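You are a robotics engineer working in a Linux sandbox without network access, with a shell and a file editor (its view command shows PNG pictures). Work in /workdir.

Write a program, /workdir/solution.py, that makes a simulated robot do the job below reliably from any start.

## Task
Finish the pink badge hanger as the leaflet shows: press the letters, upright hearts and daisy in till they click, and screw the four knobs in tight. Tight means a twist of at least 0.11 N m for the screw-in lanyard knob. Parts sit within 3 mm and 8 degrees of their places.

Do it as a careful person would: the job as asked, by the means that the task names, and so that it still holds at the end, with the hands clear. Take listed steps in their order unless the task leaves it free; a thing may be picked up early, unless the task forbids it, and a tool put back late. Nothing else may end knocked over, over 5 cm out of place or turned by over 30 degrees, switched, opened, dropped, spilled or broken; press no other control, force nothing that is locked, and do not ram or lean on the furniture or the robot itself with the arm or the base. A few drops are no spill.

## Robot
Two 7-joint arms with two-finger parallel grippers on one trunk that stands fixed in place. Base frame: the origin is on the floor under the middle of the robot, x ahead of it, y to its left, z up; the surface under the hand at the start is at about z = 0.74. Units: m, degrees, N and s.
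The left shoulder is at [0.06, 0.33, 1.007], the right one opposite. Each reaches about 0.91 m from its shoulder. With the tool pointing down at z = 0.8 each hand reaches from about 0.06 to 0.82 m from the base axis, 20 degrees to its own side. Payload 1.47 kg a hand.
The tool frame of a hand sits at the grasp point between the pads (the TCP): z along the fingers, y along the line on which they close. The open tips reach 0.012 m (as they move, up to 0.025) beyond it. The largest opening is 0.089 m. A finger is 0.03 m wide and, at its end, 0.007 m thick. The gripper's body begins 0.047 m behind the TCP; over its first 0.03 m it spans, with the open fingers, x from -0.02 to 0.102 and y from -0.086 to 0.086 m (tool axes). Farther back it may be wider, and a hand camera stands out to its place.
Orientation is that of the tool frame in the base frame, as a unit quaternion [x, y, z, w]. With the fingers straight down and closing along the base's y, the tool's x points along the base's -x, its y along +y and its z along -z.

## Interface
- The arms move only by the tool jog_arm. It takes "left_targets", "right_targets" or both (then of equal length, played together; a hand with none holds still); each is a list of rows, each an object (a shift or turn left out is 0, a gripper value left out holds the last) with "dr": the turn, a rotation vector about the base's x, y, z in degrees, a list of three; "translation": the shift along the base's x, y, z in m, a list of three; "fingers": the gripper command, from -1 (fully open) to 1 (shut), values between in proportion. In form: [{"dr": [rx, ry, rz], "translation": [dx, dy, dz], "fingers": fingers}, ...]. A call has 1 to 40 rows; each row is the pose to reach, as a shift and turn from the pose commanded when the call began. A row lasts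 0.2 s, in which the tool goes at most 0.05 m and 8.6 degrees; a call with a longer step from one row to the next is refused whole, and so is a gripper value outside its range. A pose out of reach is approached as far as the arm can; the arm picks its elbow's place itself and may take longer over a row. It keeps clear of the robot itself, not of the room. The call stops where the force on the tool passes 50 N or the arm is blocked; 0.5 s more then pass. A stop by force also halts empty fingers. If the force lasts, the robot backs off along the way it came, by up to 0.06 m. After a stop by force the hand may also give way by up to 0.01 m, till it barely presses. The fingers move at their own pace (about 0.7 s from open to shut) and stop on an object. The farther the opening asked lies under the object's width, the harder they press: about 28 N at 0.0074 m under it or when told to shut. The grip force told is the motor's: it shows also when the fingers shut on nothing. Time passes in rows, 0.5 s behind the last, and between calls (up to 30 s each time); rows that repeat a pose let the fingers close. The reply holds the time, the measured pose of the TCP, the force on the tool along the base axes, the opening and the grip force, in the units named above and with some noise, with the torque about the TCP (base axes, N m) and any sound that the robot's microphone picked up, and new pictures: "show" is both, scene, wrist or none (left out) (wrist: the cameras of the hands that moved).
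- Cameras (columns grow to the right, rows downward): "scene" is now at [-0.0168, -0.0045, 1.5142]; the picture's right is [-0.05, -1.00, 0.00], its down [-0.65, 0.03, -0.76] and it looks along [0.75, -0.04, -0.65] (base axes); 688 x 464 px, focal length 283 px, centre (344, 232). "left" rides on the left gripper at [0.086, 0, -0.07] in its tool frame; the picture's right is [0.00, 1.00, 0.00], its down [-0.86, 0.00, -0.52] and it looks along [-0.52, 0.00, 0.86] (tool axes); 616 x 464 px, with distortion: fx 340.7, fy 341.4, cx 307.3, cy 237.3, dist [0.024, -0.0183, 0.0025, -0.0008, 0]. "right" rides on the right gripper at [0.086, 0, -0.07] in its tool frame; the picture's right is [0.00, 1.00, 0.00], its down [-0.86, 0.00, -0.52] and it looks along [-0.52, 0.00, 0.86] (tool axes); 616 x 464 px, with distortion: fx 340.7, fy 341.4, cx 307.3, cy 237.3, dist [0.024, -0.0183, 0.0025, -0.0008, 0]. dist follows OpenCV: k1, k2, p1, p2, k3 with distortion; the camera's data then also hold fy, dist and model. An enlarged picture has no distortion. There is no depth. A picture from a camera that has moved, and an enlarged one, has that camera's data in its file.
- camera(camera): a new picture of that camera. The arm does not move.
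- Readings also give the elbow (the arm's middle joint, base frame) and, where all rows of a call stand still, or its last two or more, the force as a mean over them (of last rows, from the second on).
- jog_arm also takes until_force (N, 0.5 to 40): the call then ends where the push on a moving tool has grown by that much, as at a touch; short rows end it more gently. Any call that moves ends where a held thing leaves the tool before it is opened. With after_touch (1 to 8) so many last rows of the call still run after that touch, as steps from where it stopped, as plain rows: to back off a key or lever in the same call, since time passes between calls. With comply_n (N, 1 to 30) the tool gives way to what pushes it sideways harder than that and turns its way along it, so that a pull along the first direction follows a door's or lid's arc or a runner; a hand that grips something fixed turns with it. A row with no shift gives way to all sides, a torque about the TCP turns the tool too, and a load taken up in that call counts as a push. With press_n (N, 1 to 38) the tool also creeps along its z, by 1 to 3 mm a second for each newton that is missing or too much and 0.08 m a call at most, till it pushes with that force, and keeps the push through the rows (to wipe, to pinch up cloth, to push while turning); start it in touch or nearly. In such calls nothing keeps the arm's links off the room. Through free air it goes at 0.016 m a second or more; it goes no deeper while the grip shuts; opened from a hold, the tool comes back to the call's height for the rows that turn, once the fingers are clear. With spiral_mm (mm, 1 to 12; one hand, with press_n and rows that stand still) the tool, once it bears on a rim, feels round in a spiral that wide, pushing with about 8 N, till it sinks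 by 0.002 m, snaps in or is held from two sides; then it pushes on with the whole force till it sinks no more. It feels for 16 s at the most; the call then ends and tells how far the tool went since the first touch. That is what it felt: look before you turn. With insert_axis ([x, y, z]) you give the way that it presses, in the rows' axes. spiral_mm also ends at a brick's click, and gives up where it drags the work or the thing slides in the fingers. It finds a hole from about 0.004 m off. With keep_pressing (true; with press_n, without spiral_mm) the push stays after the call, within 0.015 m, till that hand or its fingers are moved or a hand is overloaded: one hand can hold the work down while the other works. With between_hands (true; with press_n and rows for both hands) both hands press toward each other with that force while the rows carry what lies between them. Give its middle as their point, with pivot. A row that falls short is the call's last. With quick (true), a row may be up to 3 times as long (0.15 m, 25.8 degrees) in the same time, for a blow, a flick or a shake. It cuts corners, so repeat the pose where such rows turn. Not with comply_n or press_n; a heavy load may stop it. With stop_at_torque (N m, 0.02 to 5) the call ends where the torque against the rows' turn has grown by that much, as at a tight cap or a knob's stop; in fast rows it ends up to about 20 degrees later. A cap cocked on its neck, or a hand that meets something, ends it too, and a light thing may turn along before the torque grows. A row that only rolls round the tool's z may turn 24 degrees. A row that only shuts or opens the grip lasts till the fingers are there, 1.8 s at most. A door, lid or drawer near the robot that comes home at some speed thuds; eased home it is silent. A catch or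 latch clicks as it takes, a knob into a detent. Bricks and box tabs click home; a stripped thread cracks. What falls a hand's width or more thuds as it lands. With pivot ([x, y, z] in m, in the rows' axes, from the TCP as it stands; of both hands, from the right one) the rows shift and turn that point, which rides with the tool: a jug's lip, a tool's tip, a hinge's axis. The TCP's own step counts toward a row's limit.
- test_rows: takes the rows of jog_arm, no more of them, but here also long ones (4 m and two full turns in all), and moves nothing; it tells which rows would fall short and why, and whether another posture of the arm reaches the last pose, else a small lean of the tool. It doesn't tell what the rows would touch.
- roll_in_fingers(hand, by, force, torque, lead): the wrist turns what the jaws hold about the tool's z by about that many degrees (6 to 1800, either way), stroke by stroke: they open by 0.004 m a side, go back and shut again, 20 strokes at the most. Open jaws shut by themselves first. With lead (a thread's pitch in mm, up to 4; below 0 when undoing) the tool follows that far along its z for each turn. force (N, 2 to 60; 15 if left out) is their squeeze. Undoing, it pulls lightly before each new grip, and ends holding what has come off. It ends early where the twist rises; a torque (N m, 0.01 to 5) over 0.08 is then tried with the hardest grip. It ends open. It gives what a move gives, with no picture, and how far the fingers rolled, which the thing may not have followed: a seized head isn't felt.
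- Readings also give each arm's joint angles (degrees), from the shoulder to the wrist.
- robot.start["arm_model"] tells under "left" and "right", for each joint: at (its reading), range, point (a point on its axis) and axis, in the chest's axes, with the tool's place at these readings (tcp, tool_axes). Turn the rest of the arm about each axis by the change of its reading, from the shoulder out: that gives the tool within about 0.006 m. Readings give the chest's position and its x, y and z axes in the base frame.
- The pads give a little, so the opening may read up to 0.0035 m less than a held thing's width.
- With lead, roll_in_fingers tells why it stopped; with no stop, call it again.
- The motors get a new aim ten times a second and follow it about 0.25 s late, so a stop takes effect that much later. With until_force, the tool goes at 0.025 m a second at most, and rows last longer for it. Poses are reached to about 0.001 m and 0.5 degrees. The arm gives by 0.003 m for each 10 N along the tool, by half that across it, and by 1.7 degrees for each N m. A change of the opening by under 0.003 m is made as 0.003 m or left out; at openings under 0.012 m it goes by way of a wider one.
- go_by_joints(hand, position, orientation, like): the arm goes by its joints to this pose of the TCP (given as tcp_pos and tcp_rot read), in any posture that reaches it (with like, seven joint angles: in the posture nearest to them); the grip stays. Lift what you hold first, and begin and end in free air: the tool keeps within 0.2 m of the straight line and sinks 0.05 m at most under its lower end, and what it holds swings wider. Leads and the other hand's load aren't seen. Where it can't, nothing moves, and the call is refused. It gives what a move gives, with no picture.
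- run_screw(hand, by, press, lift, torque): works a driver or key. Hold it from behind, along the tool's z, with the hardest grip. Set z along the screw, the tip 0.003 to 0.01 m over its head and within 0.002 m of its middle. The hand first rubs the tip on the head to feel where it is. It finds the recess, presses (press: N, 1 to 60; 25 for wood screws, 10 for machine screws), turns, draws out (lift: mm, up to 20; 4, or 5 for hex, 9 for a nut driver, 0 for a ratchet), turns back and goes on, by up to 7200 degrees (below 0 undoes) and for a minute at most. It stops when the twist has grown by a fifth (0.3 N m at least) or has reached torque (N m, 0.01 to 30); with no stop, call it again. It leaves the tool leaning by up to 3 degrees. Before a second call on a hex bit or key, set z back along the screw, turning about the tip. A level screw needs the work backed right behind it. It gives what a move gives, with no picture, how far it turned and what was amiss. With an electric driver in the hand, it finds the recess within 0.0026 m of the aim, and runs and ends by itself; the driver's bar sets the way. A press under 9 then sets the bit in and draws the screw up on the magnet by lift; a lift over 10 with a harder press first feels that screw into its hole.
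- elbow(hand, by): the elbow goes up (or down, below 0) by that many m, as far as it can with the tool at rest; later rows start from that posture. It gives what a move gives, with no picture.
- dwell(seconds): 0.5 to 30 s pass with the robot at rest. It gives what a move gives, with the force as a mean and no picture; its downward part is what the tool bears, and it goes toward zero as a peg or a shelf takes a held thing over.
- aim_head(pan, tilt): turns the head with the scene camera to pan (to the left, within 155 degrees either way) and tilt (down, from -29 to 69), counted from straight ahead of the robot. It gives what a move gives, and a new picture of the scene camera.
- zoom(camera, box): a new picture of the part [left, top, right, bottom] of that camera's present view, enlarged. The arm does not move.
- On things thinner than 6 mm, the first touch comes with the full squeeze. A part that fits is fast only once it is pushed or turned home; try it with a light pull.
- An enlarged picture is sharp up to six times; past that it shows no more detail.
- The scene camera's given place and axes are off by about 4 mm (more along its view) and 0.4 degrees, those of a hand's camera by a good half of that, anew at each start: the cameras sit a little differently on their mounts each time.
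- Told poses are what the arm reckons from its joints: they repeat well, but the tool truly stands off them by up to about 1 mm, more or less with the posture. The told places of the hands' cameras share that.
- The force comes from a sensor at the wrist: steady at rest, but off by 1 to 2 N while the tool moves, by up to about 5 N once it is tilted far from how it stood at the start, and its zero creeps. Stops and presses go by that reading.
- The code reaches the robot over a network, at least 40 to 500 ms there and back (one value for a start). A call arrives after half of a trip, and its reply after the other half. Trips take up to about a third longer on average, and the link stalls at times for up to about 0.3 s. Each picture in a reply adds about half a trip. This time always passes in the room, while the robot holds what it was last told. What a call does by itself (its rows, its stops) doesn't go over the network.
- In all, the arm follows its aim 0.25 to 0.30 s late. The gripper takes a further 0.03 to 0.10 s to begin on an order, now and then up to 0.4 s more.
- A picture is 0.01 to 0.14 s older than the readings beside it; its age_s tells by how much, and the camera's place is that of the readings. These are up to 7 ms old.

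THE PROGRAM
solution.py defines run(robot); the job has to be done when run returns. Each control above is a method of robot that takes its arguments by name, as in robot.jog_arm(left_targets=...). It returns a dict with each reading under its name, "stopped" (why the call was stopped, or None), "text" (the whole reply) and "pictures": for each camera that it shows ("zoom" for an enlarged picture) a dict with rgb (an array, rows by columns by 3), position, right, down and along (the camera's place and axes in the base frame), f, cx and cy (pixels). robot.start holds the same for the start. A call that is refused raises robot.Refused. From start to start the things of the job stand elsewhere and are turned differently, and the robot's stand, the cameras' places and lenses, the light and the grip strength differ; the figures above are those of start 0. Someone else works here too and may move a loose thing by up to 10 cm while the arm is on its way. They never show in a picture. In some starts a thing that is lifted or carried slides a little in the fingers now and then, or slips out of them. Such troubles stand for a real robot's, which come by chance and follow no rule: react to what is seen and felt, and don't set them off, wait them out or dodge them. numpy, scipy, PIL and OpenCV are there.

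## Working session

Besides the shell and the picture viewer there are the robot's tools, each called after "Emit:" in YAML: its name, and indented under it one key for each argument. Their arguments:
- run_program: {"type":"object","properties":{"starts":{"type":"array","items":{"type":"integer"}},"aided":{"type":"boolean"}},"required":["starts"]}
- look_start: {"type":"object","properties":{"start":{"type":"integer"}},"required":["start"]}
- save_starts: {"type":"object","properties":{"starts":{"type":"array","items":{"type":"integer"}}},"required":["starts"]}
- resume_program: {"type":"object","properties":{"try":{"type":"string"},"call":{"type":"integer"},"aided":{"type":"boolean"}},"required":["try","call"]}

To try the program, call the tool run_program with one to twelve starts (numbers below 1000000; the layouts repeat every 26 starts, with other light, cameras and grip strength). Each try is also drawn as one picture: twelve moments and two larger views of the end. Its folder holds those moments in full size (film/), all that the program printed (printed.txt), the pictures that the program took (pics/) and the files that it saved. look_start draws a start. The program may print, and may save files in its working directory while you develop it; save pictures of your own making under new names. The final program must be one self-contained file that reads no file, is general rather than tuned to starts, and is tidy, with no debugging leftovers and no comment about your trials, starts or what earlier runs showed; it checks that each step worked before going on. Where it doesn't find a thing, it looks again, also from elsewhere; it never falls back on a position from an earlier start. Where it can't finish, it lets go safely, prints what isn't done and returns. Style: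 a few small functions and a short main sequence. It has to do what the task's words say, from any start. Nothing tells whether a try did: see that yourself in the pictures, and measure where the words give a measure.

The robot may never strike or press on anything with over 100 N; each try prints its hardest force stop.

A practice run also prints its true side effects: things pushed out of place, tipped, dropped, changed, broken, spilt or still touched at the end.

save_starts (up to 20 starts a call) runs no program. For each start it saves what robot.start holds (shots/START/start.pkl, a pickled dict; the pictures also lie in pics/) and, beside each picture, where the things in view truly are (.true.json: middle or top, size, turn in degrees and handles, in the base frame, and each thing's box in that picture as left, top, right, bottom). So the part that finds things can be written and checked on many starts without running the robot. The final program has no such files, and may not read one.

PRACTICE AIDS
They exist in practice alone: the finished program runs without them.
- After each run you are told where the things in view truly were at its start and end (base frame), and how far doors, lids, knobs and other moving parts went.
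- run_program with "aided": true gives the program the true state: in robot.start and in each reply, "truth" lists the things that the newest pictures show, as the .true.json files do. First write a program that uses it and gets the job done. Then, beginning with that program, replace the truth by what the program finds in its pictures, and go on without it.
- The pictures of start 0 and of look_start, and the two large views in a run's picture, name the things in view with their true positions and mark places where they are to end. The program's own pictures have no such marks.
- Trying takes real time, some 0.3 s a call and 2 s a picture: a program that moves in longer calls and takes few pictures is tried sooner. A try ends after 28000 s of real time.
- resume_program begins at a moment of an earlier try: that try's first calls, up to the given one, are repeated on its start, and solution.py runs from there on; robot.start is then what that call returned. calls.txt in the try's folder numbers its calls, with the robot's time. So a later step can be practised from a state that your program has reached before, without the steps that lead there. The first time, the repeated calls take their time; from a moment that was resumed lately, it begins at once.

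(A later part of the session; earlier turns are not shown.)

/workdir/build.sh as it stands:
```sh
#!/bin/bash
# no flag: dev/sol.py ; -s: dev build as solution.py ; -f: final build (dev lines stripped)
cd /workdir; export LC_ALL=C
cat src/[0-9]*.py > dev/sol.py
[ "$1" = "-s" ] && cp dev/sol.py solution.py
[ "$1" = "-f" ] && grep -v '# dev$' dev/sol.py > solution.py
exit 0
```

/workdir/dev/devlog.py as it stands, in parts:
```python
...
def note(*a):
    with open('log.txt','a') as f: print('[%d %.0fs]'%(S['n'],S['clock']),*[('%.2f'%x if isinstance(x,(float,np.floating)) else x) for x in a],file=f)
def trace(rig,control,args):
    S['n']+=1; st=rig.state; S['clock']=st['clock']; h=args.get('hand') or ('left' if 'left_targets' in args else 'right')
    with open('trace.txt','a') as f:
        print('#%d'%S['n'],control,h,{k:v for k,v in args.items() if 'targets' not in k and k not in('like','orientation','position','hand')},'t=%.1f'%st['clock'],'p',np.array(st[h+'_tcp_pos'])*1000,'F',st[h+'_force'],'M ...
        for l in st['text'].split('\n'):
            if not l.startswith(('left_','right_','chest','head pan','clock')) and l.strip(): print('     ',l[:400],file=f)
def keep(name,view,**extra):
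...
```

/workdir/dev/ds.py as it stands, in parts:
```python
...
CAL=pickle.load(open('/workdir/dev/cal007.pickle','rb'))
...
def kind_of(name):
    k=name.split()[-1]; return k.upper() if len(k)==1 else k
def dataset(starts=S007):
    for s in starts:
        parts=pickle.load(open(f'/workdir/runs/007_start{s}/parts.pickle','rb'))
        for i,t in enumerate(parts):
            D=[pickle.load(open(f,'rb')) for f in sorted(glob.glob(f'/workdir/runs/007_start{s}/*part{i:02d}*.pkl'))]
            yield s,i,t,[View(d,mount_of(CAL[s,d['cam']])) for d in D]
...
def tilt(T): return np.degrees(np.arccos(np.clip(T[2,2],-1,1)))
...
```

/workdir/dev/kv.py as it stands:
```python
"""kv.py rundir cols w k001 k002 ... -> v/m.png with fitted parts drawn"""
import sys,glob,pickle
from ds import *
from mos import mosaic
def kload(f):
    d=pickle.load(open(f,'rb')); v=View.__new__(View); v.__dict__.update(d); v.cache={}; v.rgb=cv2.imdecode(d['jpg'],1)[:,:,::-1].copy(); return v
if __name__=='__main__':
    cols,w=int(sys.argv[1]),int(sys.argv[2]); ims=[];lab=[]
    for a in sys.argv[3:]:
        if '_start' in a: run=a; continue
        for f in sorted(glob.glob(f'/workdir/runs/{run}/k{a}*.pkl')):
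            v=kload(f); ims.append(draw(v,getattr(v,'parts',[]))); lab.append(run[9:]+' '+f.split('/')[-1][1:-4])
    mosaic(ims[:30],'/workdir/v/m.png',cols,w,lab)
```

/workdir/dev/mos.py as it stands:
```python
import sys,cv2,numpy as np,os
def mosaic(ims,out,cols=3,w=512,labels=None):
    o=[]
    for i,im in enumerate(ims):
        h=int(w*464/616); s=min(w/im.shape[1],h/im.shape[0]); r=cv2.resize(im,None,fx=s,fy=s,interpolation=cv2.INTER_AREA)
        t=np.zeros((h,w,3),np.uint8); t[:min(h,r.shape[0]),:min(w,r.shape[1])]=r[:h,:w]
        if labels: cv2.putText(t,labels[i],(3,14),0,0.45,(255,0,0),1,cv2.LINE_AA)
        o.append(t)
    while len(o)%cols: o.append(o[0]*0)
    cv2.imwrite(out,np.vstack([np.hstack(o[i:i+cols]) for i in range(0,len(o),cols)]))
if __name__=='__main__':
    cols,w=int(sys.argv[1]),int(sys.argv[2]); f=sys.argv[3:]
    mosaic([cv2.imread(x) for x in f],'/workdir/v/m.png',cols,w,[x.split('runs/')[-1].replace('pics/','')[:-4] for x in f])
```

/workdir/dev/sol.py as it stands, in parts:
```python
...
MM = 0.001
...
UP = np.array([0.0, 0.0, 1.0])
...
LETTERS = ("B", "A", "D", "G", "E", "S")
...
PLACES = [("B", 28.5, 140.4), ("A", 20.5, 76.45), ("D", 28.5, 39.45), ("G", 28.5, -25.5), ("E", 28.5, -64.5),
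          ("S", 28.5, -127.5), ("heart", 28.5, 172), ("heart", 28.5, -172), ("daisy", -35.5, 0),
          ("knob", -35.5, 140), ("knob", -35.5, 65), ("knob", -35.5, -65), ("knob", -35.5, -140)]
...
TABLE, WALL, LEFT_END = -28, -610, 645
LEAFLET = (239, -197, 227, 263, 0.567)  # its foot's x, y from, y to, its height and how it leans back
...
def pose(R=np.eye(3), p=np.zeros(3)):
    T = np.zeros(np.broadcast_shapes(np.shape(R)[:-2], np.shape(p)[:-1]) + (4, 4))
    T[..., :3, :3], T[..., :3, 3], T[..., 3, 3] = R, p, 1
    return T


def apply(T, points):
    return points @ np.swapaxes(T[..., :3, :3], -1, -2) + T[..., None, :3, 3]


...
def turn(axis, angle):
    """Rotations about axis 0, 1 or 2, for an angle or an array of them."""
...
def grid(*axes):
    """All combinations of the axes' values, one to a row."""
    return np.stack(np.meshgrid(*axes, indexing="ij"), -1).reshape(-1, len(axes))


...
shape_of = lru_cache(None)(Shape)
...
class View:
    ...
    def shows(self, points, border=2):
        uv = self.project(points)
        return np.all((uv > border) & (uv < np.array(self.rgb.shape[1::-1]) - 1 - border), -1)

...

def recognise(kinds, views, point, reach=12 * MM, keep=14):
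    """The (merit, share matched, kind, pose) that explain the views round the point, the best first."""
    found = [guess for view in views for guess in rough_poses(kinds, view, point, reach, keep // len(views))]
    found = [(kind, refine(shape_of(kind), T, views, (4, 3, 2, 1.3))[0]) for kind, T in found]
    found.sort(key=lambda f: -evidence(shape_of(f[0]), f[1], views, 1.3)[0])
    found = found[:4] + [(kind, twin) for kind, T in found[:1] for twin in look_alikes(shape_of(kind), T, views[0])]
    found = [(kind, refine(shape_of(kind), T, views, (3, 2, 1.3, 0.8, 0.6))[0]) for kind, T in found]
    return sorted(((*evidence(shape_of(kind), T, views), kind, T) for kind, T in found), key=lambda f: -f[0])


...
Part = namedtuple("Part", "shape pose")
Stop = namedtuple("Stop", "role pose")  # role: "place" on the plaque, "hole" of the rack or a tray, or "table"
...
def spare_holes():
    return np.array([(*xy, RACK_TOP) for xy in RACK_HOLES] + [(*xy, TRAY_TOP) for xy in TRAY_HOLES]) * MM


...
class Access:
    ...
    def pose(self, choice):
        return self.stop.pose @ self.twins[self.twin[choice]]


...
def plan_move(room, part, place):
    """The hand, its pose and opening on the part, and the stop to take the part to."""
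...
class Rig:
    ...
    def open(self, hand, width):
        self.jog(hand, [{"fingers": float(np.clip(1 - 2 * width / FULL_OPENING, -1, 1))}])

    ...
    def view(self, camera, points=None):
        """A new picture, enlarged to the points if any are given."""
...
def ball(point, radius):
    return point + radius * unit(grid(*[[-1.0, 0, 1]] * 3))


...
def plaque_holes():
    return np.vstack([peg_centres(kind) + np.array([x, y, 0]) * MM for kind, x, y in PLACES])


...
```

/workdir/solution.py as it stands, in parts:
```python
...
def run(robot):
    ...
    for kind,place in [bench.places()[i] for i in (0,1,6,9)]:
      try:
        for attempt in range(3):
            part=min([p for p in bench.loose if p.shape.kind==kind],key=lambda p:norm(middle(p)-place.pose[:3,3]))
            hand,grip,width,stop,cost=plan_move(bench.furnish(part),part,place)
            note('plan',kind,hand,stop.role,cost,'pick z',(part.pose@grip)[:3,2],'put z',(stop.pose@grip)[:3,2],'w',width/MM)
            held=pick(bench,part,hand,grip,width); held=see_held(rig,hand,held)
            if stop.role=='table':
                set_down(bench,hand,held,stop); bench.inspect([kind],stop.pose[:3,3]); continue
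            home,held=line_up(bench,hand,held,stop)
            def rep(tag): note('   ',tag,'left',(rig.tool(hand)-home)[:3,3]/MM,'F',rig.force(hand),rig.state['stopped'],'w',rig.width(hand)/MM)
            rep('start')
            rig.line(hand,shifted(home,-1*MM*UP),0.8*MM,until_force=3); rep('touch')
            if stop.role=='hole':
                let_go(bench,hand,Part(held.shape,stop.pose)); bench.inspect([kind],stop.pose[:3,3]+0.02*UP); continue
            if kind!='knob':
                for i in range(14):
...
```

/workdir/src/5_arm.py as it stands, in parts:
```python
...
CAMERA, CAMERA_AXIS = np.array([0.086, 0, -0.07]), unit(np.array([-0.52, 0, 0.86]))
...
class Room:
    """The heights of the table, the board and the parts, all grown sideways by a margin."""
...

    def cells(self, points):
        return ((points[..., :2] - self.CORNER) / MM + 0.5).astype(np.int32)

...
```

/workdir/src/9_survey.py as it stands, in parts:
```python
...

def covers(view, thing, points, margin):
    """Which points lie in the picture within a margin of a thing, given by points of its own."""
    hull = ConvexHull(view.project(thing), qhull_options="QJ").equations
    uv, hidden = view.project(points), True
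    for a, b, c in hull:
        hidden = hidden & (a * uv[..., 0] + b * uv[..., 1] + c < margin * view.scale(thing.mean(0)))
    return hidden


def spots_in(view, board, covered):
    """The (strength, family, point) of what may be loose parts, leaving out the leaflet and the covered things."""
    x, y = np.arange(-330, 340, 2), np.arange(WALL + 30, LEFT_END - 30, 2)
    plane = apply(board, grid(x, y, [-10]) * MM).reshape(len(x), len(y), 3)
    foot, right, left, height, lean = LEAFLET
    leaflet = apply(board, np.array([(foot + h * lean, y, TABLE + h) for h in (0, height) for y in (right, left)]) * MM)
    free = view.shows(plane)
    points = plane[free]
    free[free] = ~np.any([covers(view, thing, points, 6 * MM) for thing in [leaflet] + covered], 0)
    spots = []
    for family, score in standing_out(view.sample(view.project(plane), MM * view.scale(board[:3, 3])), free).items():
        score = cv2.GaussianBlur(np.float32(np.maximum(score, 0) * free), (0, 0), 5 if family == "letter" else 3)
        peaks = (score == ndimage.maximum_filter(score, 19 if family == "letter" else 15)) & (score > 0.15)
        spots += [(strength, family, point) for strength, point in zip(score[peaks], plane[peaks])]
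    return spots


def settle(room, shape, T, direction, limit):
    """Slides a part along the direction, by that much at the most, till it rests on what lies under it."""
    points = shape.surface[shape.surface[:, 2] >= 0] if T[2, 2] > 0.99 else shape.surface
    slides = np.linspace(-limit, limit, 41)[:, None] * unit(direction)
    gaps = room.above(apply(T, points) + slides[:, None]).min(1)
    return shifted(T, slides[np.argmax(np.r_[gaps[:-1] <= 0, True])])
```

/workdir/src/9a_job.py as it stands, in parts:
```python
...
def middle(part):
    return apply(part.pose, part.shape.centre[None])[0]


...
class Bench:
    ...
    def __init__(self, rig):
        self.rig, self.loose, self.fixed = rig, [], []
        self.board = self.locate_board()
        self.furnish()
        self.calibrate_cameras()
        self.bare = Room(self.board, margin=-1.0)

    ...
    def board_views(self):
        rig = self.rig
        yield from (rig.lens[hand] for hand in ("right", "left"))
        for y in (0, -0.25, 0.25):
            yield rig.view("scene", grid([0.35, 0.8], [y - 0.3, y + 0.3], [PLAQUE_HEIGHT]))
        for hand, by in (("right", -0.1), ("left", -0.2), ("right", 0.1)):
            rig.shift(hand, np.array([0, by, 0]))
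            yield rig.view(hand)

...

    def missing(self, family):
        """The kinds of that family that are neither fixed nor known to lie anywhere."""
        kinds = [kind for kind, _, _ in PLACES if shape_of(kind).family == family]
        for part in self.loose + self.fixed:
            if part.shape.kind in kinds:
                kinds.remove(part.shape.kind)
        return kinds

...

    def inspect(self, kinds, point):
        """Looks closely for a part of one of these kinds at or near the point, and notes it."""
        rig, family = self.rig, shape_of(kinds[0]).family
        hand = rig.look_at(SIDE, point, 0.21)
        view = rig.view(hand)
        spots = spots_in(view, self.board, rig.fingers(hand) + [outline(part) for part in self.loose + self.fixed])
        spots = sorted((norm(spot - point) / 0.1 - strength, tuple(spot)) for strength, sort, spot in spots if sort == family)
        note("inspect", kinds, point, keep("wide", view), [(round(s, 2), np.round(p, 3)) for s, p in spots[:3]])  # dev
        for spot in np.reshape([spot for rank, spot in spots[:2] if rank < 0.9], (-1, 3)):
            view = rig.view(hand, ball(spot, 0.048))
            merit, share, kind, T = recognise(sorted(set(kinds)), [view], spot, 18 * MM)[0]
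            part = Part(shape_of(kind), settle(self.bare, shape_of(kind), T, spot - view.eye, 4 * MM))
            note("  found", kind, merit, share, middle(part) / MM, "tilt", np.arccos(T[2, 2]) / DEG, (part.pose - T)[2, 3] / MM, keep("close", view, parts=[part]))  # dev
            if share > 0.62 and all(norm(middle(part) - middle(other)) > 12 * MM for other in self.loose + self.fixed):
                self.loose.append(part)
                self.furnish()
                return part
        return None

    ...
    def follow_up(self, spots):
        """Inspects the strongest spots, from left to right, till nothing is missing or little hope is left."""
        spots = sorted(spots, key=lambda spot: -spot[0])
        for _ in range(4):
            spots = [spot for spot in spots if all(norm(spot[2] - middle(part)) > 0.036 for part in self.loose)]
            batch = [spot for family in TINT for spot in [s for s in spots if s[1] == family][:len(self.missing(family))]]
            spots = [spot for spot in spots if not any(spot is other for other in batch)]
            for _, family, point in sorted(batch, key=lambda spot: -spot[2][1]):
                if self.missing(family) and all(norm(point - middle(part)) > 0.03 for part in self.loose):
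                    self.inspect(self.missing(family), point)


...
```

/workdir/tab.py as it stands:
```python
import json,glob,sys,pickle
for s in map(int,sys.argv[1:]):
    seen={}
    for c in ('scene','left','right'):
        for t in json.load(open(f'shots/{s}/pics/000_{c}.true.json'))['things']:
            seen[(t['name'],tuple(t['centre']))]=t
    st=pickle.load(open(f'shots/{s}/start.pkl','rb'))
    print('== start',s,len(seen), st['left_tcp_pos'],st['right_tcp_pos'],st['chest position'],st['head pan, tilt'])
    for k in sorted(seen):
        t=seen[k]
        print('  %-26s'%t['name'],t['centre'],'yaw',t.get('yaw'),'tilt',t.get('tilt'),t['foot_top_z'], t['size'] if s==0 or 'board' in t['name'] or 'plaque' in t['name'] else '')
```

View /workdir/v/m.png

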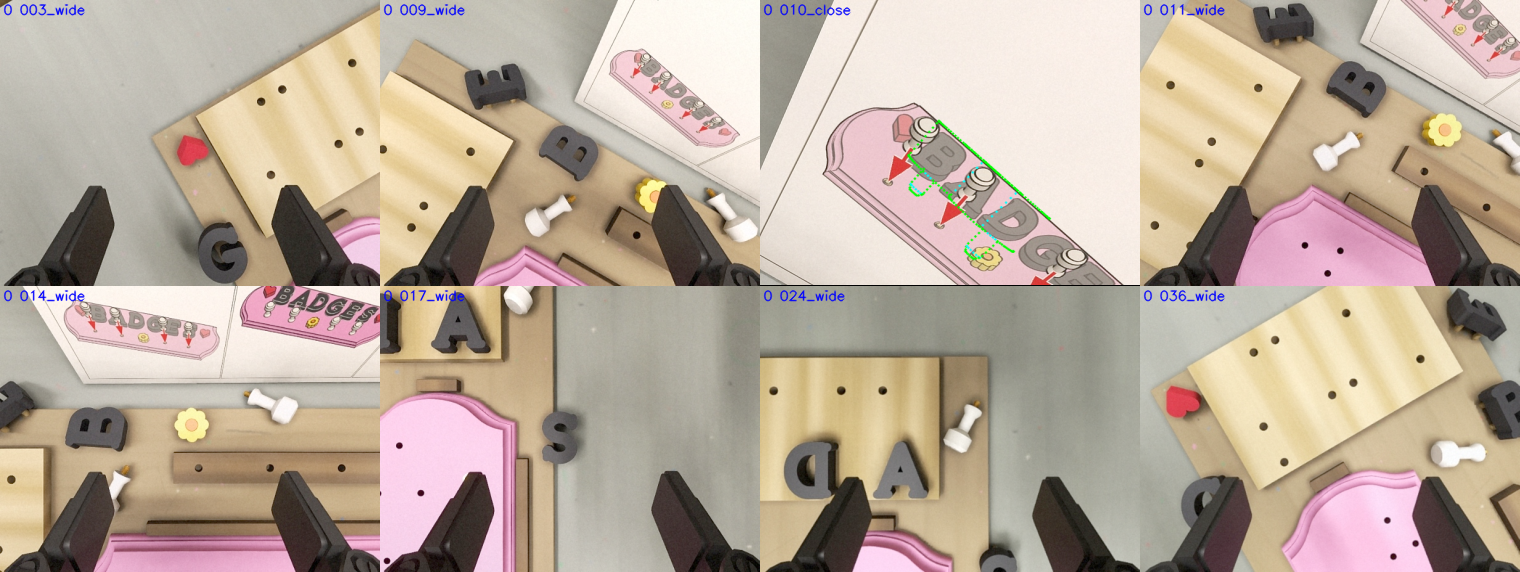

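```bash
cd /workdir && python - <<'E'
p='src/9_survey.py'; s=open(p).read()
a=s.index('def covers'); b=s.index('    spots = []')
s=s[:a]+'''def spots_in(view, board, covered):
    """The (strength, family, point) of what may be loose parts, leaving out the leaflet and the covered things."""
    corner = np.array([-330, WALL + 30, -10]) * MM
    x, y = np.arange(0, 670, 2), np.arange(0, LEFT_END - WALL - 60, 2)
    plane = apply(board, corner + grid(x, y, [0]) * MM).reshape(len(x), len(y), 3)
    foot, right, left, _, lean = LEAFLET
    leaflet = apply(board, np.array([(foot + h * lean, y, TABLE + h) for h in (0, 130) for y in (right, left)]) * MM)
    free, eye = np.uint8(view.shows(plane)), apply(inv(board), view.eye[None])[0] - corner
    for thing in [leaflet] + covered:
        rays = apply(inv(board), thing) - corner - eye
        shadow = eye - rays * eye[2] / np.minimum(rays[:, 2:], -0.01)
        cv2.fillConvexPoly(free, cv2.convexHull(np.int32(shadow[:, 1::-1] / (2 * MM))), 0)
    free = cv2.erode(free, np.ones((5, 5), np.uint8)) > 0
    if not free.any():
        return []
'''+s[b:]
s=s.replace('''    points = shape.surface[shape.surface[:, 2] >= 0] if T[2, 2] > 0.99 else shape.surface
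''','').replace("apply(T, points) + slides","apply(T, shape.surface) + slides")
open(p,'w').write(s)
p='src/5_arm.py'; s=open(p).read()
s=s.replace('''    def cells(self, points):''','''    def drill(self, holes):
        for row, column in self.cells(holes).tolist():
            cv2.circle(self.map, (column, row), 6, self.board[2, 3] + TABLE * MM, -1)
        return self

    def cells(self, points):''')
open(p,'w').write(s)
p='src/9a_job.py'; s=open(p).read()
s=s.replace("Room(self.board, margin=-1.0)","Room(self.board, margin=-1.0).drill(apply(self.board, np.vstack([plaque_holes(), spare_holes()])))")
s=s.replace('''        rig, family = self.rig, shape_of(kinds[0]).family
''','''        rig = self.rig
        kinds = [kind for kind in LETTERS if self.missing(family, self.fixed).count(kind)] if family == "letter" else [family]
''')
s=s.replace('''def inspect(self, kinds, point):
        """Looks closely for a part of one of these kinds at''','''def inspect(self, family, point):
        """Looks closely for a part of that family at''')
s=s.replace("recognise(sorted(set(kinds)), ","recognise(kinds, ")
s=s.replace('''note("inspect", kinds, point, keep("wide", view), [(round(s, 2), np.round(p, 3)) for s, p in spots[:3]])''','''note("inspect", family, hand, point, keep("wide", view), np.array([s for s, p in spots[:3]]))''')
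s=s.replace('''            if share > 0.62 and all(norm(middle(part) - middle(other)) > 12 * MM for other in self.loose + self.fixed):
                self.loose.append(part)
''','''            if share > 0.62 and merit > 30 and all(norm(middle(part) - middle(other)) > 12 * MM for other in self.fixed):
                self.loose = [other for other in self.loose if norm(middle(part) - middle(other)) > 12 * MM
                              and not (kind in LETTERS and other.shape.kind == kind)] + [part]
''')
s=s.replace('''    def missing(self, family):
        """The kinds of that family that are neither fixed nor known to lie anywhere."""''','''    def missing(self, family, parts=None):
        """The kinds of that family that aren't among the parts, or else among all that are known."""''')
s=s.replace('''        for part in self.loose + self.fixed:
            if part.shape.kind in kinds:''','''        for part in self.loose + self.fixed if parts is None else parts:
            if part.shape.kind in kinds:''')
s=s.replace('''kinds = [kind for kind in LETTERS if self.missing(family, self.fixed).count(kind)] if family == "letter" else [family]''','''kinds = self.missing(family, self.fixed) if family == "letter" else [family]''')
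s=s.replace("self.inspect(self.missing(family), point)","self.inspect(family, point)")
open(p,'w').write(s)
s=open('solution.py').read().replace("bench.inspect([kind],","bench.inspect(held.shape.family,"); open('solution.py','w').write(s)
E
./build.sh; cd dev; cat > t.py <<'E'
from kv import *
board=pose(p=np.array([.557,-.025,.768]))
for n in ('009','011','014','017','024','036'):
    v=kload(glob.glob(f'/workdir/runs/008_start0/k{n}*')[0]); t=time.time()
    tool=v.pose@inv(pose(np.c_[[0,1,0],[-.856,0,-.517],[-.517,0,.856]],CAMERA))
    F=[apply(tool, grid([-0.016, 0.016], [s * .044, s * (.044 + 0.018)], [.012, -0.035])) for s in (1, -1)]
    sp=spots_in(v,board,F); print(n,'%.2f'%(time.time()-t),[(f[0],round(float(s),2),p[:2].round(2).tolist()) for s,f,p in sorted(sp,key=lambda s:-s[0])[:7]])
# planning on fitted parts of run 007
fits={}
for s,i,t,V in dataset((0,5,25)):
    k=kind_of(t['name']); fits.setdefault(s,[]).append(Part(shape_of(k),recognise([k],V[:1],np.array(t['centre'])+[0,0,.003])[0][3]))
for s,parts in fits.items():
    x=(CAL[s,'left'][6:]+CAL[s,'right'][6:])/2; board=pose(turn(2,x[3]),x[:3]); bare=Room(board,margin=-1).drill(apply(board,spare_holes()))
    parts=[Part(p.shape,settle(bare,p.shape,p.pose,-UP,.004)) for p in parts]
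    for p in parts:
        k,px,py=[q for q in PLACES if q[0]==p.shape.kind][0]; t=time.time()
        try:
            hand,grip,w,stop,cost=plan_move(Room(board,[q for q in parts if q is not p]),p,Stop('place',board@pose(p=np.array([px,py,0])*MM)))
            print(s,k,middle(p)[:2],'tilt %.0f'%tilt(p.pose),hand,stop.role,'%.1f'%cost,'pick %.0f put %.0f'%(180-tilt(p.pose@grip),180-tilt(stop.pose@grip)),'stop tilt %.0f'%tilt(stop.pose),'%.1fs'%(time.time()-t))
        except Trouble as e: print(s,k,middle(p),tilt(p.pose),e)
E
python t.py
```

```text
009 0.08 [('l', 0.81, [0.76, 0.27]), ('l', 0.8, [0.74, 0.18]), ('d', 0.54, [0.75, 0.1]), ('k', 0.5, [0.66, 0.17]), ('k', 0.37, [0.76, -0.01]), ('k', 0.36, [0.68, 0.16]), ('d', 0.27, [0.6, 0.29])]
011 0.06 [('l', 0.86, [0.74, 0.18]), ('l', 0.82, [0.76, 0.27]), ('d', 0.49, [0.74, 0.1]), ('k', 0.35, [0.71, 0.25]), ('l', 0.31, [0.64, 0.12]), ('l', 0.31, [0.64, 0.09]), ('k', 0.31, [0.66, 0.25])]
014 0.07 [('l', 0.83, [0.74, 0.18]), ('l', 0.68, [0.77, 0.26]), ('k', 0.62, [0.76, -0.0]), ('k', 0.36, [0.69, 0.16]), ('k', 0.25, [0.71, 0.25]), ('d', 0.22, [0.74, 0.09]), ('l', 0.18, [0.64, 0.11])]
017 0.06 [('l', 0.73, [0.53, -0.31]), ('l', 0.71, [0.43, -0.21]), ('k', 0.58, [0.48, -0.34]), ('l', 0.38, [0.6, -0.32]), ('d', 0.29, [0.5, -0.34]), ('d', 0.28, [0.59, -0.34]), ('k', 0.25, [0.43, -0.16])]
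024 0.06 [('k', 0.81, [0.47, -0.34]), ('k', 0.63, [0.46, -0.36]), ('l', 0.51, [0.52, -0.31]), ('l', 0.49, [0.61, -0.33]), ('l', 0.44, [0.44, -0.23]), ('k', 0.32, [0.41, -0.23]), ('k', 0.31, [0.42, -0.26])]
036 0.06 [('h', 1.02, [0.47, 0.34]), ('l', 0.81, [0.77, 0.27]), ('l', 0.74, [0.74, 0.19]), ('k', 0.52, [0.68, 0.17]), ('k', 0.23, [0.62, 0.24]), ('h', 0.22, [0.69, 0.1]), ('k', 0.21, [0.72, 0.25])]
0 B [0.741 0.178] tilt 16 left place 6.4 pick 4 put 20 stop tilt 0 0.4s
0 A [ 0.528 -0.312] tilt 4 right place 3.4 pick 4 put 0 stop tilt 0 0.3s
0 D [ 0.611 -0.312] tilt 1 right place 4.6 pick 1 put 0 stop tilt 0 0.4s
0 G [0.447 0.244] tilt 0 left place 3.3 pick 0 put 0 stop tilt 0 0.5s
0 E [0.761 0.273] tilt 33 left place 9.5 pick 6 put 30 stop tilt 0 0.3s
0 S [ 0.436 -0.203] tilt 0 right place 3.4 pick 0 put 0 stop tilt 0 0.3s
0 heart [0.472 0.344] tilt 39 left place 7.7 pick 33 put 10 stop tilt 0 0.3s
0 heart [ 0.723 -0.18 ] tilt 39 right place 10.5 pick 14 put 50 stop tilt 0 0.2s
0 daisy [0.744 0.087] tilt 2 left place 4.3 pick 9 put 10 stop tilt 0 0.2s
0 knob [0.677 0.165] tilt 85 left hole 15.9 pick 15 put 70 stop tilt 0 1.9s
0 knob [ 0.724 -0.267] tilt 84 right table 28.2 pick 24 put 17 stop tilt 83 1.7s
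0 knob [0.764 0.007] tilt 65 right hole 14.9 pick 25 put 40 stop tilt 0 1.8s
0 knob [ 0.469 -0.35 ] tilt 84 right hole 18.3 pick 17 put 70 stop tilt 0 1.7s
5 B [0.728 0.236] tilt 8 left place 5.3 pick 2 put 10 stop tilt 0 0.2s
5 A [ 0.424 -0.312] tilt 89 right table 26.4 pick 62 put 37 stop tilt 15 1.3s
5 D [ 0.71  -0.176] tilt 16 right place 4.9 pick 16 put 0 stop tilt 0 0.2s
5 G [0.45  0.256] tilt 19 right place 4.2 pick 19 put 0 stop tilt 0 0.3s
5 E [0.567 0.339] tilt 0 left place 5.3 pick 0 put 0 stop tilt 0 0.1s
5 S [ 0.549 -0.468  0.747] 120.82739795524121 no grip will do for the S
5 heart [0.679 0.14 ] tilt 39 left place 6.2 pick 39 put 0 stop tilt 0 0.1s
5 heart [ 0.618 -0.444] tilt 90 right table 19.8 pick 10 put 55 stop tilt 38 1.7s
5 daisy [0.743 0.32 ] tilt 2 left place 3.9 pick 9 put 10 stop tilt 0 0.2s
5 knob [0.747 0.141] tilt 84 left table 25.2 pick 16 put 17 stop tilt 83 1.6s
5 knob [0.438 0.057] tilt 98 left hole 16.2 pick 48 put 50 stop tilt 0 1.7s
5 knob [ 0.742 -0.008] tilt 84 right hole 19.8 pick 56 put 30 stop tilt 0 1.7s
5 knob [ 0.678 -0.262] tilt 85 right hole 17.4 pick 19 put 70 stop tilt 0 1.6s
25 B [0.767 0.177] tilt 24 left table 20.8 pick 35 put 44 stop tilt 16 2.0s
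25 A [ 0.704 -0.544] tilt 25 right place 8.6 pick 6 put 20 stop tilt 0 0.1s
25 D [ 0.757 -0.409] tilt 0 right place 5.1 pick 10 put 10 stop tilt 0 0.2s
25 G [0.525 0.163] tilt 1 right place 3.8 pick 1 put 0 stop tilt 0 0.3s
25 E [0.437 0.197] tilt 23 right place 6.3 pick 23 put 0 stop tilt 0 0.1s
25 S [ 0.55  -0.567] tilt 180 right table 23.0 pick 50 put 40 stop tilt 90 1.2s
25 heart [0.743 0.257] tilt 39 left place 6.7 pick 29 put 10 stop tilt 0 0.1s
25 heart [ 0.481 -0.49 ] tilt 31 right place 4.9 pick 22 put 10 stop tilt 0 0.1s
25 daisy [0.676 0.05 ] tilt 4 right place 3.9 pick 11 put 10 stop tilt 0 0.2s
25 knob [ 0.764 -0.112] tilt 65 right hole 15.1 pick 35 put 30 stop tilt 0 1.9s
25 knob [0.709 0.112] tilt 84 left table 26.5 pick 20 put 17 stop tilt 83 1.8s
25 knob [ 0.743 -0.256] tilt 84 right hole 16.4 pick 25 put 60 stop tilt 0 1.8s
25 knob [ 0.366 -0.406] tilt 83 right hole 16.3 pick 34 put 50 stop tilt 0 1.9s
```

```bash
cd /workdir && python - <<'E'
p='src/9a_job.py'; s=open(p).read()
a=s.index("        spots = sorted((norm(spot - point)"); b=s.index("            view = rig.view(hand, ball(spot, 0.048))")
s=s[:a]+'''        spots = [(norm(spot - point) / 0.12 - strength, spot) for strength, sort, spot in spots if sort == family]
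        spots = sorted(spots + [(0.05, point)], key=lambda spot: spot[0])
        note("inspect", family, hand, point, keep("wide", view), np.array([s for s, p in spots[:3]]))  # dev
        for spot in [spot for rank, spot in spots[:3] if rank < 0.7]:
'''+s[b:]
open(p,'w').write(s)
E
./build.sh
```

```text
(no output)
```

Emit:
run_program:
  starts: [0,25]
  aided: true

```text
start 0: the program ran to its end; ended at 267 s after 194 calls; force stops 0; side effects: badge peg0 is still touched; picture: runs/009_start0/film.png
truly, at the start (base frame, m): pegged letter b middle [0.74, 0.178, 0.757], turned -4.0 degrees; pegged letter a middle [0.527, -0.312, 0.763], turned 180.0 degrees; pegged letter d middle [0.61, -0.312, 0.763], turned 0.0 degrees; pegged letter g middle [0.448, 0.243, 0.76], turned -16.0 degrees; pegged letter e middle [0.758, 0.271, 0.757], turned 55.0 degrees; pegged letter s middle [0.435, -0.203, 0.751], turned 177.0 degrees; wooden heart middle [0.472, 0.347, 0.759], turned 176.0 degrees; wooden heart middle [0.72, -0.182, 0.759], turned -57.0 degrees; wooden daisy middle [0.744, 0.087, 0.76], turned -134.0 degrees; screw-in lanyard knob middle [0.681, 0.163, 0.76], turned -34.0 degrees; screw-in lanyard knob middle [0.72, -0.264, 0.76], turned 84.0 degrees; screw-in lanyard knob middle [0.766, 0.01, 0.755], turned -9.0 degrees; screw-in lanyard knob middle [0.466, -0.354, 0.76], turned -114.0 degrees; drilled pink plaque middle [0.557, -0.025, 0.759], turned -90.0 degrees; badge hanger work board middle [0.602, -0.025, 0.75], turned -90.0 degrees
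truly, at the end (base frame, m): pegged letter b middle [0.586, 0.104, 0.772], turned -90.0 degrees; pegged letter a middle [0.586, 0.052, 0.772], turned -91.0 degrees; pegged letter d middle [0.611, -0.312, 0.763], turned 0.0 degrees; pegged letter g middle [0.448, 0.243, 0.76], turned -16.0 degrees; pegged letter e middle [0.759, 0.271, 0.757], turned 55.0 degrees; pegged letter s middle [0.435, -0.203, 0.751], turned 177.0 degrees; wooden heart middle [0.586, 0.147, 0.772], turned -91.0 degrees; wooden heart middle [0.72, -0.182, 0.759], turned -57.0 degrees; wooden daisy middle [0.744, 0.087, 0.76], turned -134.0 degrees; screw-in lanyard knob middle [0.682, 0.163, 0.886], turned -54.0 degrees; screw-in lanyard knob middle [0.72, -0.264, 0.76], turned 84.0 degrees; screw-in lanyard knob middle [0.766, 0.01, 0.755], turned -8.0 degrees; screw-in lanyard knob middle [0.466, -0.354, 0.76], turned -114.0 degrees; badge hanger work board middle [0.602, -0.025, 0.75], turned -90.0 degrees; drilled pink plaque middle [0.558, -0.025, 0.759], turned -90.0 degrees; badge hanger leaflet middle [0.886, -0.01, 0.873], turned -90.0 degrees
cpu 20.112398292

start 25: the program ran to its end; ended at 304 s after 224 calls; force stops 0; side effects: none; picture: runs/009_start25/film.png
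truly, at the start (base frame, m): pegged letter b middle [0.768, 0.176, 0.753], turned 98.0 degrees; pegged letter a middle [0.701, -0.542, 0.753], turned 174.0 degrees; pegged letter d middle [0.755, -0.407, 0.751], turned 173.0 degrees; pegged letter g middle [0.527, 0.162, 0.763], turned 0.0 degrees; pegged letter e middle [0.441, 0.196, 0.754], turned -115.0 degrees; pegged letter s middle [0.548, -0.565, 0.751], turned 66.0 degrees; wooden heart middle [0.747, 0.257, 0.759], turned 112.0 degrees; wooden heart middle [0.481, -0.488, 0.759], turned 157.0 degrees; wooden daisy middle [0.678, 0.049, 0.76], turned 61.0 degrees; screw-in lanyard knob middle [0.765, -0.115, 0.755], turned 34.0 degrees; screw-in lanyard knob middle [0.706, 0.109, 0.76], turned -93.0 degrees; screw-in lanyard knob middle [0.743, -0.25, 0.76], turned 143.0 degrees; screw-in lanyard knob middle [0.367, -0.41, 0.751], turned -146.0 degrees; drilled pink plaque middle [0.557, -0.125, 0.759], turned -90.0 degrees; badge hanger work board middle [0.602, -0.125, 0.75], turned -90.0 degrees
truly, at the end (base frame, m): pegged letter b middle [0.585, 0.004, 0.772], turned -90.0 degrees; pegged letter a middle [0.585, -0.049, 0.772], turned -89.0 degrees; pegged letter d middle [0.755, -0.407, 0.751], turned 173.0 degrees; pegged letter g middle [0.527, 0.162, 0.763], turned 0.0 degrees; pegged letter e middle [0.441, 0.196, 0.754], turned -115.0 degrees; pegged letter s middle [0.548, -0.565, 0.751], turned 66.0 degrees; wooden heart middle [0.584, 0.048, 0.772], turned -92.0 degrees; wooden heart middle [0.481, -0.488, 0.759], turned 157.0 degrees; wooden daisy middle [0.678, 0.049, 0.76], turned 61.0 degrees; screw-in lanyard knob middle [0.765, -0.115, 0.755], turned 33.0 degrees; screw-in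 lanyard knob middle [0.555, 0.25, 0.778], turned 98.0 degrees; screw-in lanyard knob middle [0.743, -0.25, 0.76], turned 143.0 degrees; screw-in lanyard knob middle [0.367, -0.41, 0.751], turned -146.0 degrees; drilled pink plaque middle [0.557, -0.125, 0.759], turned -90.0 degrees; badge hanger work board middle [0.602, -0.125, 0.75], turned -90.0 degrees; folded painted t-shirt middle [0.494, 0.637, 0.75], turned -91.0 degrees
cpu 27.292762319
```

```bash
cd /workdir; sed -n '/survey/,$p' runs/009_start0/log.txt | cut -c1-170 | grep -v push; grep push runs/009_start0/log.txt | cut -c1-100 | head -14; grep '^   ' runs/009_start*/trace.txt | grep -v 'joints allow' | cut -c1-260 | head -12
```

```text
[23 72s] survey ['heart', 'E', 'G', 'B', 'knob', 'daisy', 'heart', 'S', 'knob', 'A', 'D', 'knob', 'knob']
[23 72s] plan B left place 6.37 pick z [ 0.07 -0.01 -1.  ] put z [ 0.   -0.34 -0.94] w 51.60
[26 81s] pick B left share 0.76 moved [-1.28  0.01 -0.52] 0.51 k029
[29 87s]   shut 0.00 [0.1 0.4 0.1] off [-0.66  0.33 -0.38]
[30 89s]   held 0.81 shift [-0.01 -0.27 -0.01] turn [-0.05  0.82 -0.07] k030
[31 96s]   held 0.61 shift [-0.49 -0.57  0.05] turn [-0.07 -0.87  0.11] k031
[31 96s]   holes 5 [-0.49  0.54 -0.23] [-0.01  0.02  0.01] k032
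[32 97s]     start left [ 0.1  -0.17 11.02] F [0.4 0.3 0. ] None w 51.60
[33 101s]     touch left [0.2  0.33 0.62] F [0.  0.1 0.1] stopped in row 16 (left hand): the force on the tool changed by as much as was asked; the commanded pose now lie
[47 119s]   held 0.70 shift [-1.02 -0.44 -1.04] turn [ 0.23 -1.24 -0.36] k033
[48 120s]     back left [ 0.9  -0.67 -1.18] F [-3.   1.4 11.1] None w 51.60
[50 123s] TRUTH B [('b', [0.586, 0.104, 0.772], -90.0, 0), ('knob', [0.681, 0.163, 0.76], -34.0, 83), ('knob', [0.72, -0.264, 0.76], 84.0, 83), ('knob', [0.766, 0.01, 0.7
[50 123s] plan A right place 3.32 pick z [-0.01  0.   -1.  ] put z [ 0. -0. -1.] w 51.40
[53 130s] pick A right share 0.83 moved [-0.31  0.31 -1.16] 0.69 k034
[56 136s]   shut -0.10 [0.2 0.2 0.1] off [0.69 0.26 0.51]
[57 138s]   held 0.79 shift [-0.28  0.15 -0.06] turn [-0.32 -0.02 -0.32] k035
[58 140s]   held 0.79 shift [-0.83  1.13 -0.69] turn [-0.06  0.22  0.05] k036
[58 140s]   holes 5 [ 0.85 -0.63 -0.53] [-0.   -0.01 -0.05] k037
[59 142s]     start left [ 0.62 -0.58 11.47] F [ 0.3  0.1 -0.1] None w 51.30
[60 144s]     touch left [ 0.32 -0.78  7.07] F [-0.1  0.1 -0.3] stopped in row 9 (right hand): the force on the tool changed by as much as was asked; the commanded pose n
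[74 162s]   held 0.78 shift [-0.07 -1.05  0.8 ] turn [ 0.03 -0.1  -0.14] k038
[75 163s]     back left [ 0.52 -0.08  0.87] F [-1.5 -1.1  4.2] None w 51.30
[77 166s] TRUTH A [('a', [0.586, 0.052, 0.772], -91.0, 0), ('heart', [0.472, 0.347, 0.759], 176.0, 40), ('heart', [0.72, -0.182, 0.759], -57.0, 40), ('daisy', [0.744, 0.0
[77 166s] plan heart left table 20.22 pick z [ 0.2   0.17 -0.96] put z [-0.26  0.01 -0.97] w 28.55
[80 175s] pick heart left share 0.86 moved [ 0.15 -0.31 -0.67] 1.93 k039
[83 181s]   shut -0.65 [0.5 0.5 0.8] off [-0.08  0.91  0.56]
[84 183s]   held 0.78 shift [-0.03 -1.    0.36] turn [ 0.65 -1.36  4.02] k040
[93 201s] inspect heart left [ 0.35 -0.    0.75] k041 [-1.09  0.05  0.86]
[93 201s]   found heart 66.35 0.93 [348.17  -0.3  753.68] tilt 38.72 1.80 k042
[93 201s] plan heart left place 7.75 pick z [-0.29 -0.45 -0.85] put z [ 0.12 -0.12 -0.98] w 26.02
[95 206s] pick heart left share 0.92 moved [ 0.23 -0.06 -0.68] 1.17 k043
[98 211s]   shut -0.52 [ 0.1  0.2 -0.1] off [-0.12  0.33  0.66]
[99 214s]   held 0.86 shift [-0.69 -0.49  0.  ] turn [-1.19 -0.12  1.32] k044
[103 220s]   held 0.86 shift [0.02 0.74 0.  ] turn [ 0.    0.21 -0.03] k045
[103 220s]   holes 1 [ 0.67  0.26 -0.12] [ 0. -0.  0.] k046
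[104 221s]     start left [-0.05  0.73 10.98] F [0.4 0.3 0.2] None w 25.50
[105 223s]     touch left [0.15 0.53 7.38] F [0.1 0.  0.2] stopped in row 7 (left hand): the force on the tool changed by as much as was asked; the commanded pose now lie
[119 241s]   held 0.87 shift [-0.39 -0.15 -0.37] turn [-0.37 -1.32  0.83] k047
[120 242s]     back left [ 0.15 -0.37  0.18] F [-0.9  0.5  3.4] None w 25.50
[122 244s] TRUTH HEART [('heart', [0.586, 0.147, 0.772], -91.0, 0), ('heart', [0.72, -0.182, 0.759], -57.0, 40)]
[122 244s] plan knob left hole 15.85 pick z [ 0.23 -0.05 -0.97] put z [-0.   -0.94 -0.34] w 25.00
[127 255s] pick knob left share 0.80 moved [ 0.3  -0.24 -0.43] 0.14 k048
[130 261s]   shut -0.10 [0.  0.4 0.3] off [ 0.52 -0.42  0.12]
[131 263s]   held 0.63 shift [ 0.03  0.68 -0.19] turn [-0.07 -0.04 -0.11] k049
[134 267s] TROUBLE go_by_joints was refused: it found no way there; nothing moved
[34 102s]     push left [0.3  0.33 0.62] F [0.  0.3 2.5] None w 51.60
[35 104s]     push left [0.3  0.33 0.52] F [-1.2  0.7  4.5] None w 51.60
[36 105s]     push left [0.3  0.03 0.52] F [-2.4  1.7  6.1] None w 51.60
[37 106s]     push left [0.4  0.03 0.52] F [-3.1  1.9  8.1] None w 51.60
[38 107s]     push left [ 0.4  -0.07  0.52] F [-4.1  2.4 10.1] None w 51.60
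[39 108s]     push left [ 0.4  -0.17  0.52] F [-5.1  2.6 11.9] None w 51.60
[40 110s]     push left [ 0.5  -0.17  0.42] F [-5.9  3.4 13.8] None w 51.60
[41 111s]     push left [ 0.5  -0.27  0.82] F [-6.4  2.4 15.2] None w 51.60
[42 112s]     push left [ 0.6  -0.27  0.72] F [-7.4  3.1 16.8] None w 51.60
[43 114s]     push left [ 0.6  -0.37  0.62] F [-8.2  3.5 18.7] None w 51.60
[44 115s]     push left [ 0.6  -0.37  0.52] F [-7.2  3.3 19.7] None w 51.60
[45 116s]     push left [ 0.7  -0.37  0.42] F [-7.2  3.2 19.6] None w 51.60
[46 117s]     push left [ 0.6  -0.57 -0.78] F [-6.9  3.5 20.4] None w 51.60
[47 119s]     push left [ 0.9  -0.77 -1.38] F [-8.2  3.6 21.9] None w 51.60
runs/009_start0/trace.txt:      stopped in row 16 (left hand): the force on the tool changed by as much as was asked; the commanded pose now lies on the row's line, as far along as the tool got
runs/009_start0/trace.txt:      stopped in row 9 (right hand): the force on the tool changed by as much as was asked; the commanded pose now lies on the row's line, as far along as the tool got
runs/009_start0/trace.txt:      stopped in row 7 (left hand): the force on the tool changed by as much as was asked; the commanded pose now lies on the row's line, as far along as the tool got
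runs/009_start25/trace.txt:      stopped in row 13 (left hand): the force on the tool changed by as much as was asked; the commanded pose now lies on the row's line, as far along as the tool got
runs/009_start25/trace.txt:      stopped in row 15 (left hand): the force on the tool changed by as much as was asked; the commanded pose now lies on the row's line, as far along as the tool got
runs/009_start25/trace.txt:      stopped in row 9 (right hand): the force on the tool changed by as much as was asked; the commanded pose now lies on the row's line, as far along as the tool got
runs/009_start25/trace.txt:      stopped in row 8 (left hand): the force on the tool changed by as much as was asked; the commanded pose now lies on the row's line, as far along as the tool got
runs/009_start25/trace.txt:      stopped in row 16 (left hand): the force on the tool changed by as much as was asked; the commanded pose now lies on the row's line, as far along as the tool got
```

```bash
cd /workdir && for s in 0 25; do grep -E 'push|back|touch' runs/009_start$s/log.txt | sed 's/\[/ /g;s/\]/ /g' | awk '{printf "%s%s/%s ", ($3=="push"?"":"\n" $3 " "), $7,$11}'; echo; done; grep -i -E 'click|sound|heard|thud' runs/009_start*/trace.txt runs/009_start*/calls.txt| cut -c1-200 | head; sed -n '/plan knob/,$p' runs/009_start25/log.txt | cut -c1-170; python tab.py 0 | grep -E 'plaque|letter a|knob|heart' | cut -c1-150; tail -3 runs/009_start0/calls.txt | cut -c1-400
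```

```text
touch 0.62/0.1 0.62/2.5 0.52/4.5 0.52/6.1 0.52/8.1 0.52/10.1 0.52/11.9 0.42/13.8 0.82/15.2 0.72/16.8 0.62/18.7 0.52/19.7 0.42/19.6 -0.78/20.4 -1.38/21.9 
back -1.18/11.1 
touch 7.07/-0.3 6.87/1.8 5.57/0.9 4.37/-0.1 3.57/0. 2.27/0.1 1.47/0. 1.07/1.3 0.97/3.7 0.97/5.3 0.97/5.2 0.87/6.8 0.87/8.3 0.87/9.8 0.77/11.3 
back 0.87/4.2 
touch 7.38/0.2 7.08/1.9 6.88/4.2 6.68/4.1 3.08/-0.1 3.08/0. 1.48/0.3 0.38/0.6 0.28/2.3 0.18/4.9 0.08/6.8 0.08/8.7 0.08/8.7 -0.02/10.6 -0.02/12.4 
back 0.18/3.4 

touch 1.75/0.8 1.65/2.5 1.55/4.1 1.45/5.9 1.45/7.8 1.35/9.4 1.35/11.3 1.35/10.9 1.25/12.6 1.25/14.5 1.25/16.1 1.25/17.6 1.25/18.9 1.15/20.3 1.15/22.2 
back 1.25/12.8 
touch 6.79/0.1 5.99/0.1 4.89/0. 4.99/0.1 3.79/2. 3.39/2.7 3.09/4.4 2.89/6.2 2.69/7.9 2.69/10. 2.59/11.8 2.59/13.4 2.59/13.4 2.59/15.3 2.59/17. 
back 2.69/8.2 
touch 7.1/0.5 7./2.6 7./4.3 7./6. 6.9/7.2 6.8/8.7 6.7/9.8 6.5/11.2 6.4/11. 6.1/11.7 5.9/12.6 5.8/14.2 -2.6/9.8 -2.7/6.5 -2.7/6.4 
back -2.2/-1.1 
touch -0.29/0.2 
[123 232s] plan knob left table 28.05 pick z [ 0.25  0.47 -0.84] put z [ 0.32  0.32 -0.89] w 25.00
[127 243s] pick knob left share 0.77 moved [-0.49 -1.18 -2.41] 0.38 k048
[130 248s]   shut -0.20 [0.  0.1 0.5] off [0.75 0.46 2.52]
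[131 251s]   held 0.57 shift [ 0.44 -0.61 -0.08] turn [-0.3  -0.33 -0.95] k049
[137 262s] inspect knob left [ 0.33 -0.02  0.75] k050 [-0.3  -0.15  0.05]
[137 262s]   found knob 99.55 0.90 [347.83  -6.5  748.89] tilt 83.40 0.20 k051
[137 262s] plan knob left hole 15.57 pick z [-0.53 -0.44 -0.73] put z [ 0.17 -0.62 -0.77] w 25.00
[139 268s] pick knob left share 0.92 moved [-1.65 -0.51  0.34] 0.40 k052
[142 273s]   shut -0.60 [-0.3 -0.2  0. ] off [-0.24  0.4  -0.37]
[143 276s]   held 0.37 shift [ 0.31  0.59 -0.34] turn [ 2.19  0.7  -1.68] k053
[147 284s]   held 0.27 shift [ 0.48 -0.32 -0.25] turn [ 0.11 -0.15  0.08] k054
[147 284s]   holes 5 [-1.47  0.46  0.4 ] [-0.01  0.02  0.06] k055
[148 286s]     start left [ 0.03  0.27 11.51] F [-0.2 -0.1  0.1] None w 24.40
[149 290s]     touch left [ 0.13 -0.13 -0.29] F [-0.3 -0.4  0.2] stopped in row 16 (left hand): the force on the tool changed by as much as was asked; the commanded pose 
[153 296s] inspect knob left [0.56 0.25 0.78] k056 [-0.71  0.05  0.9 ]
[153 296s]   found knob 15.83 0.69 [556.74 250.57 781.87] tilt 8.29 4.00 k057
[153 296s]   found knob 33.63 0.88 [555.89 252.44 803.1 ] tilt 177.33 -4.00 k058
[153 296s] plan knob left table 28.05 pick z [ 0.45  0.59 -0.67] put z [ 0.52  0.52 -0.68] w 25.00
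[155 304s] pick knob left share 0.24 moved [ 0.65 -0.13  2.23] 2.88 k059
[155 304s] TROUBLE the knob isn't where it was
  drilled pink plaque        [0.557, -0.025, 0.759] yaw -90.0 tilt 0 [0.749, 0.768] [0.449, 0.154, 0.019]
  pegged letter a            [0.527, -0.312, 0.763] yaw 180.0 tilt 0 [0.752, 0.774] [0.05, 0.051, 0.022]
  screw-in lanyard knob      [0.466, -0.354, 0.76] yaw -114.0 tilt 83 [0.744, 0.776] [0.025, 0.025, 0.052]
  screw-in lanyard knob      [0.681, 0.163, 0.76] yaw -34.0 tilt 83 [0.744, 0.776] [0.025, 0.025, 0.052]
  screw-in lanyard knob      [0.72, -0.264, 0.76] yaw 84.0 tilt 83 [0.742, 0.777] [0.025, 0.025, 0.052]
  screw-in lanyard knob      [0.766, 0.01, 0.755] yaw -9.0 tilt 65 [0.728, 0.782] [0.025, 0.025, 0.052]
  wooden heart               [0.472, 0.347, 0.759] yaw 176.0 tilt 40 [0.742, 0.776] [0.03, 0.026, 0.022]
  wooden heart               [0.72, -0.182, 0.759] yaw -57.0 tilt 40 [0.742, 0.776] [0.03, 0.026, 0.022]
191 264.6 s jog_arm
192 265.7 s jog_arm
193 266.8 s jog_arm
```

```bash
cd /workdir
cd dev && python kv.py 5 305 009_start0 030 031 032 045 046 049 009_start25 04[4-6] 05[3-5] 05[7-9]
```

```text
(no output)
```

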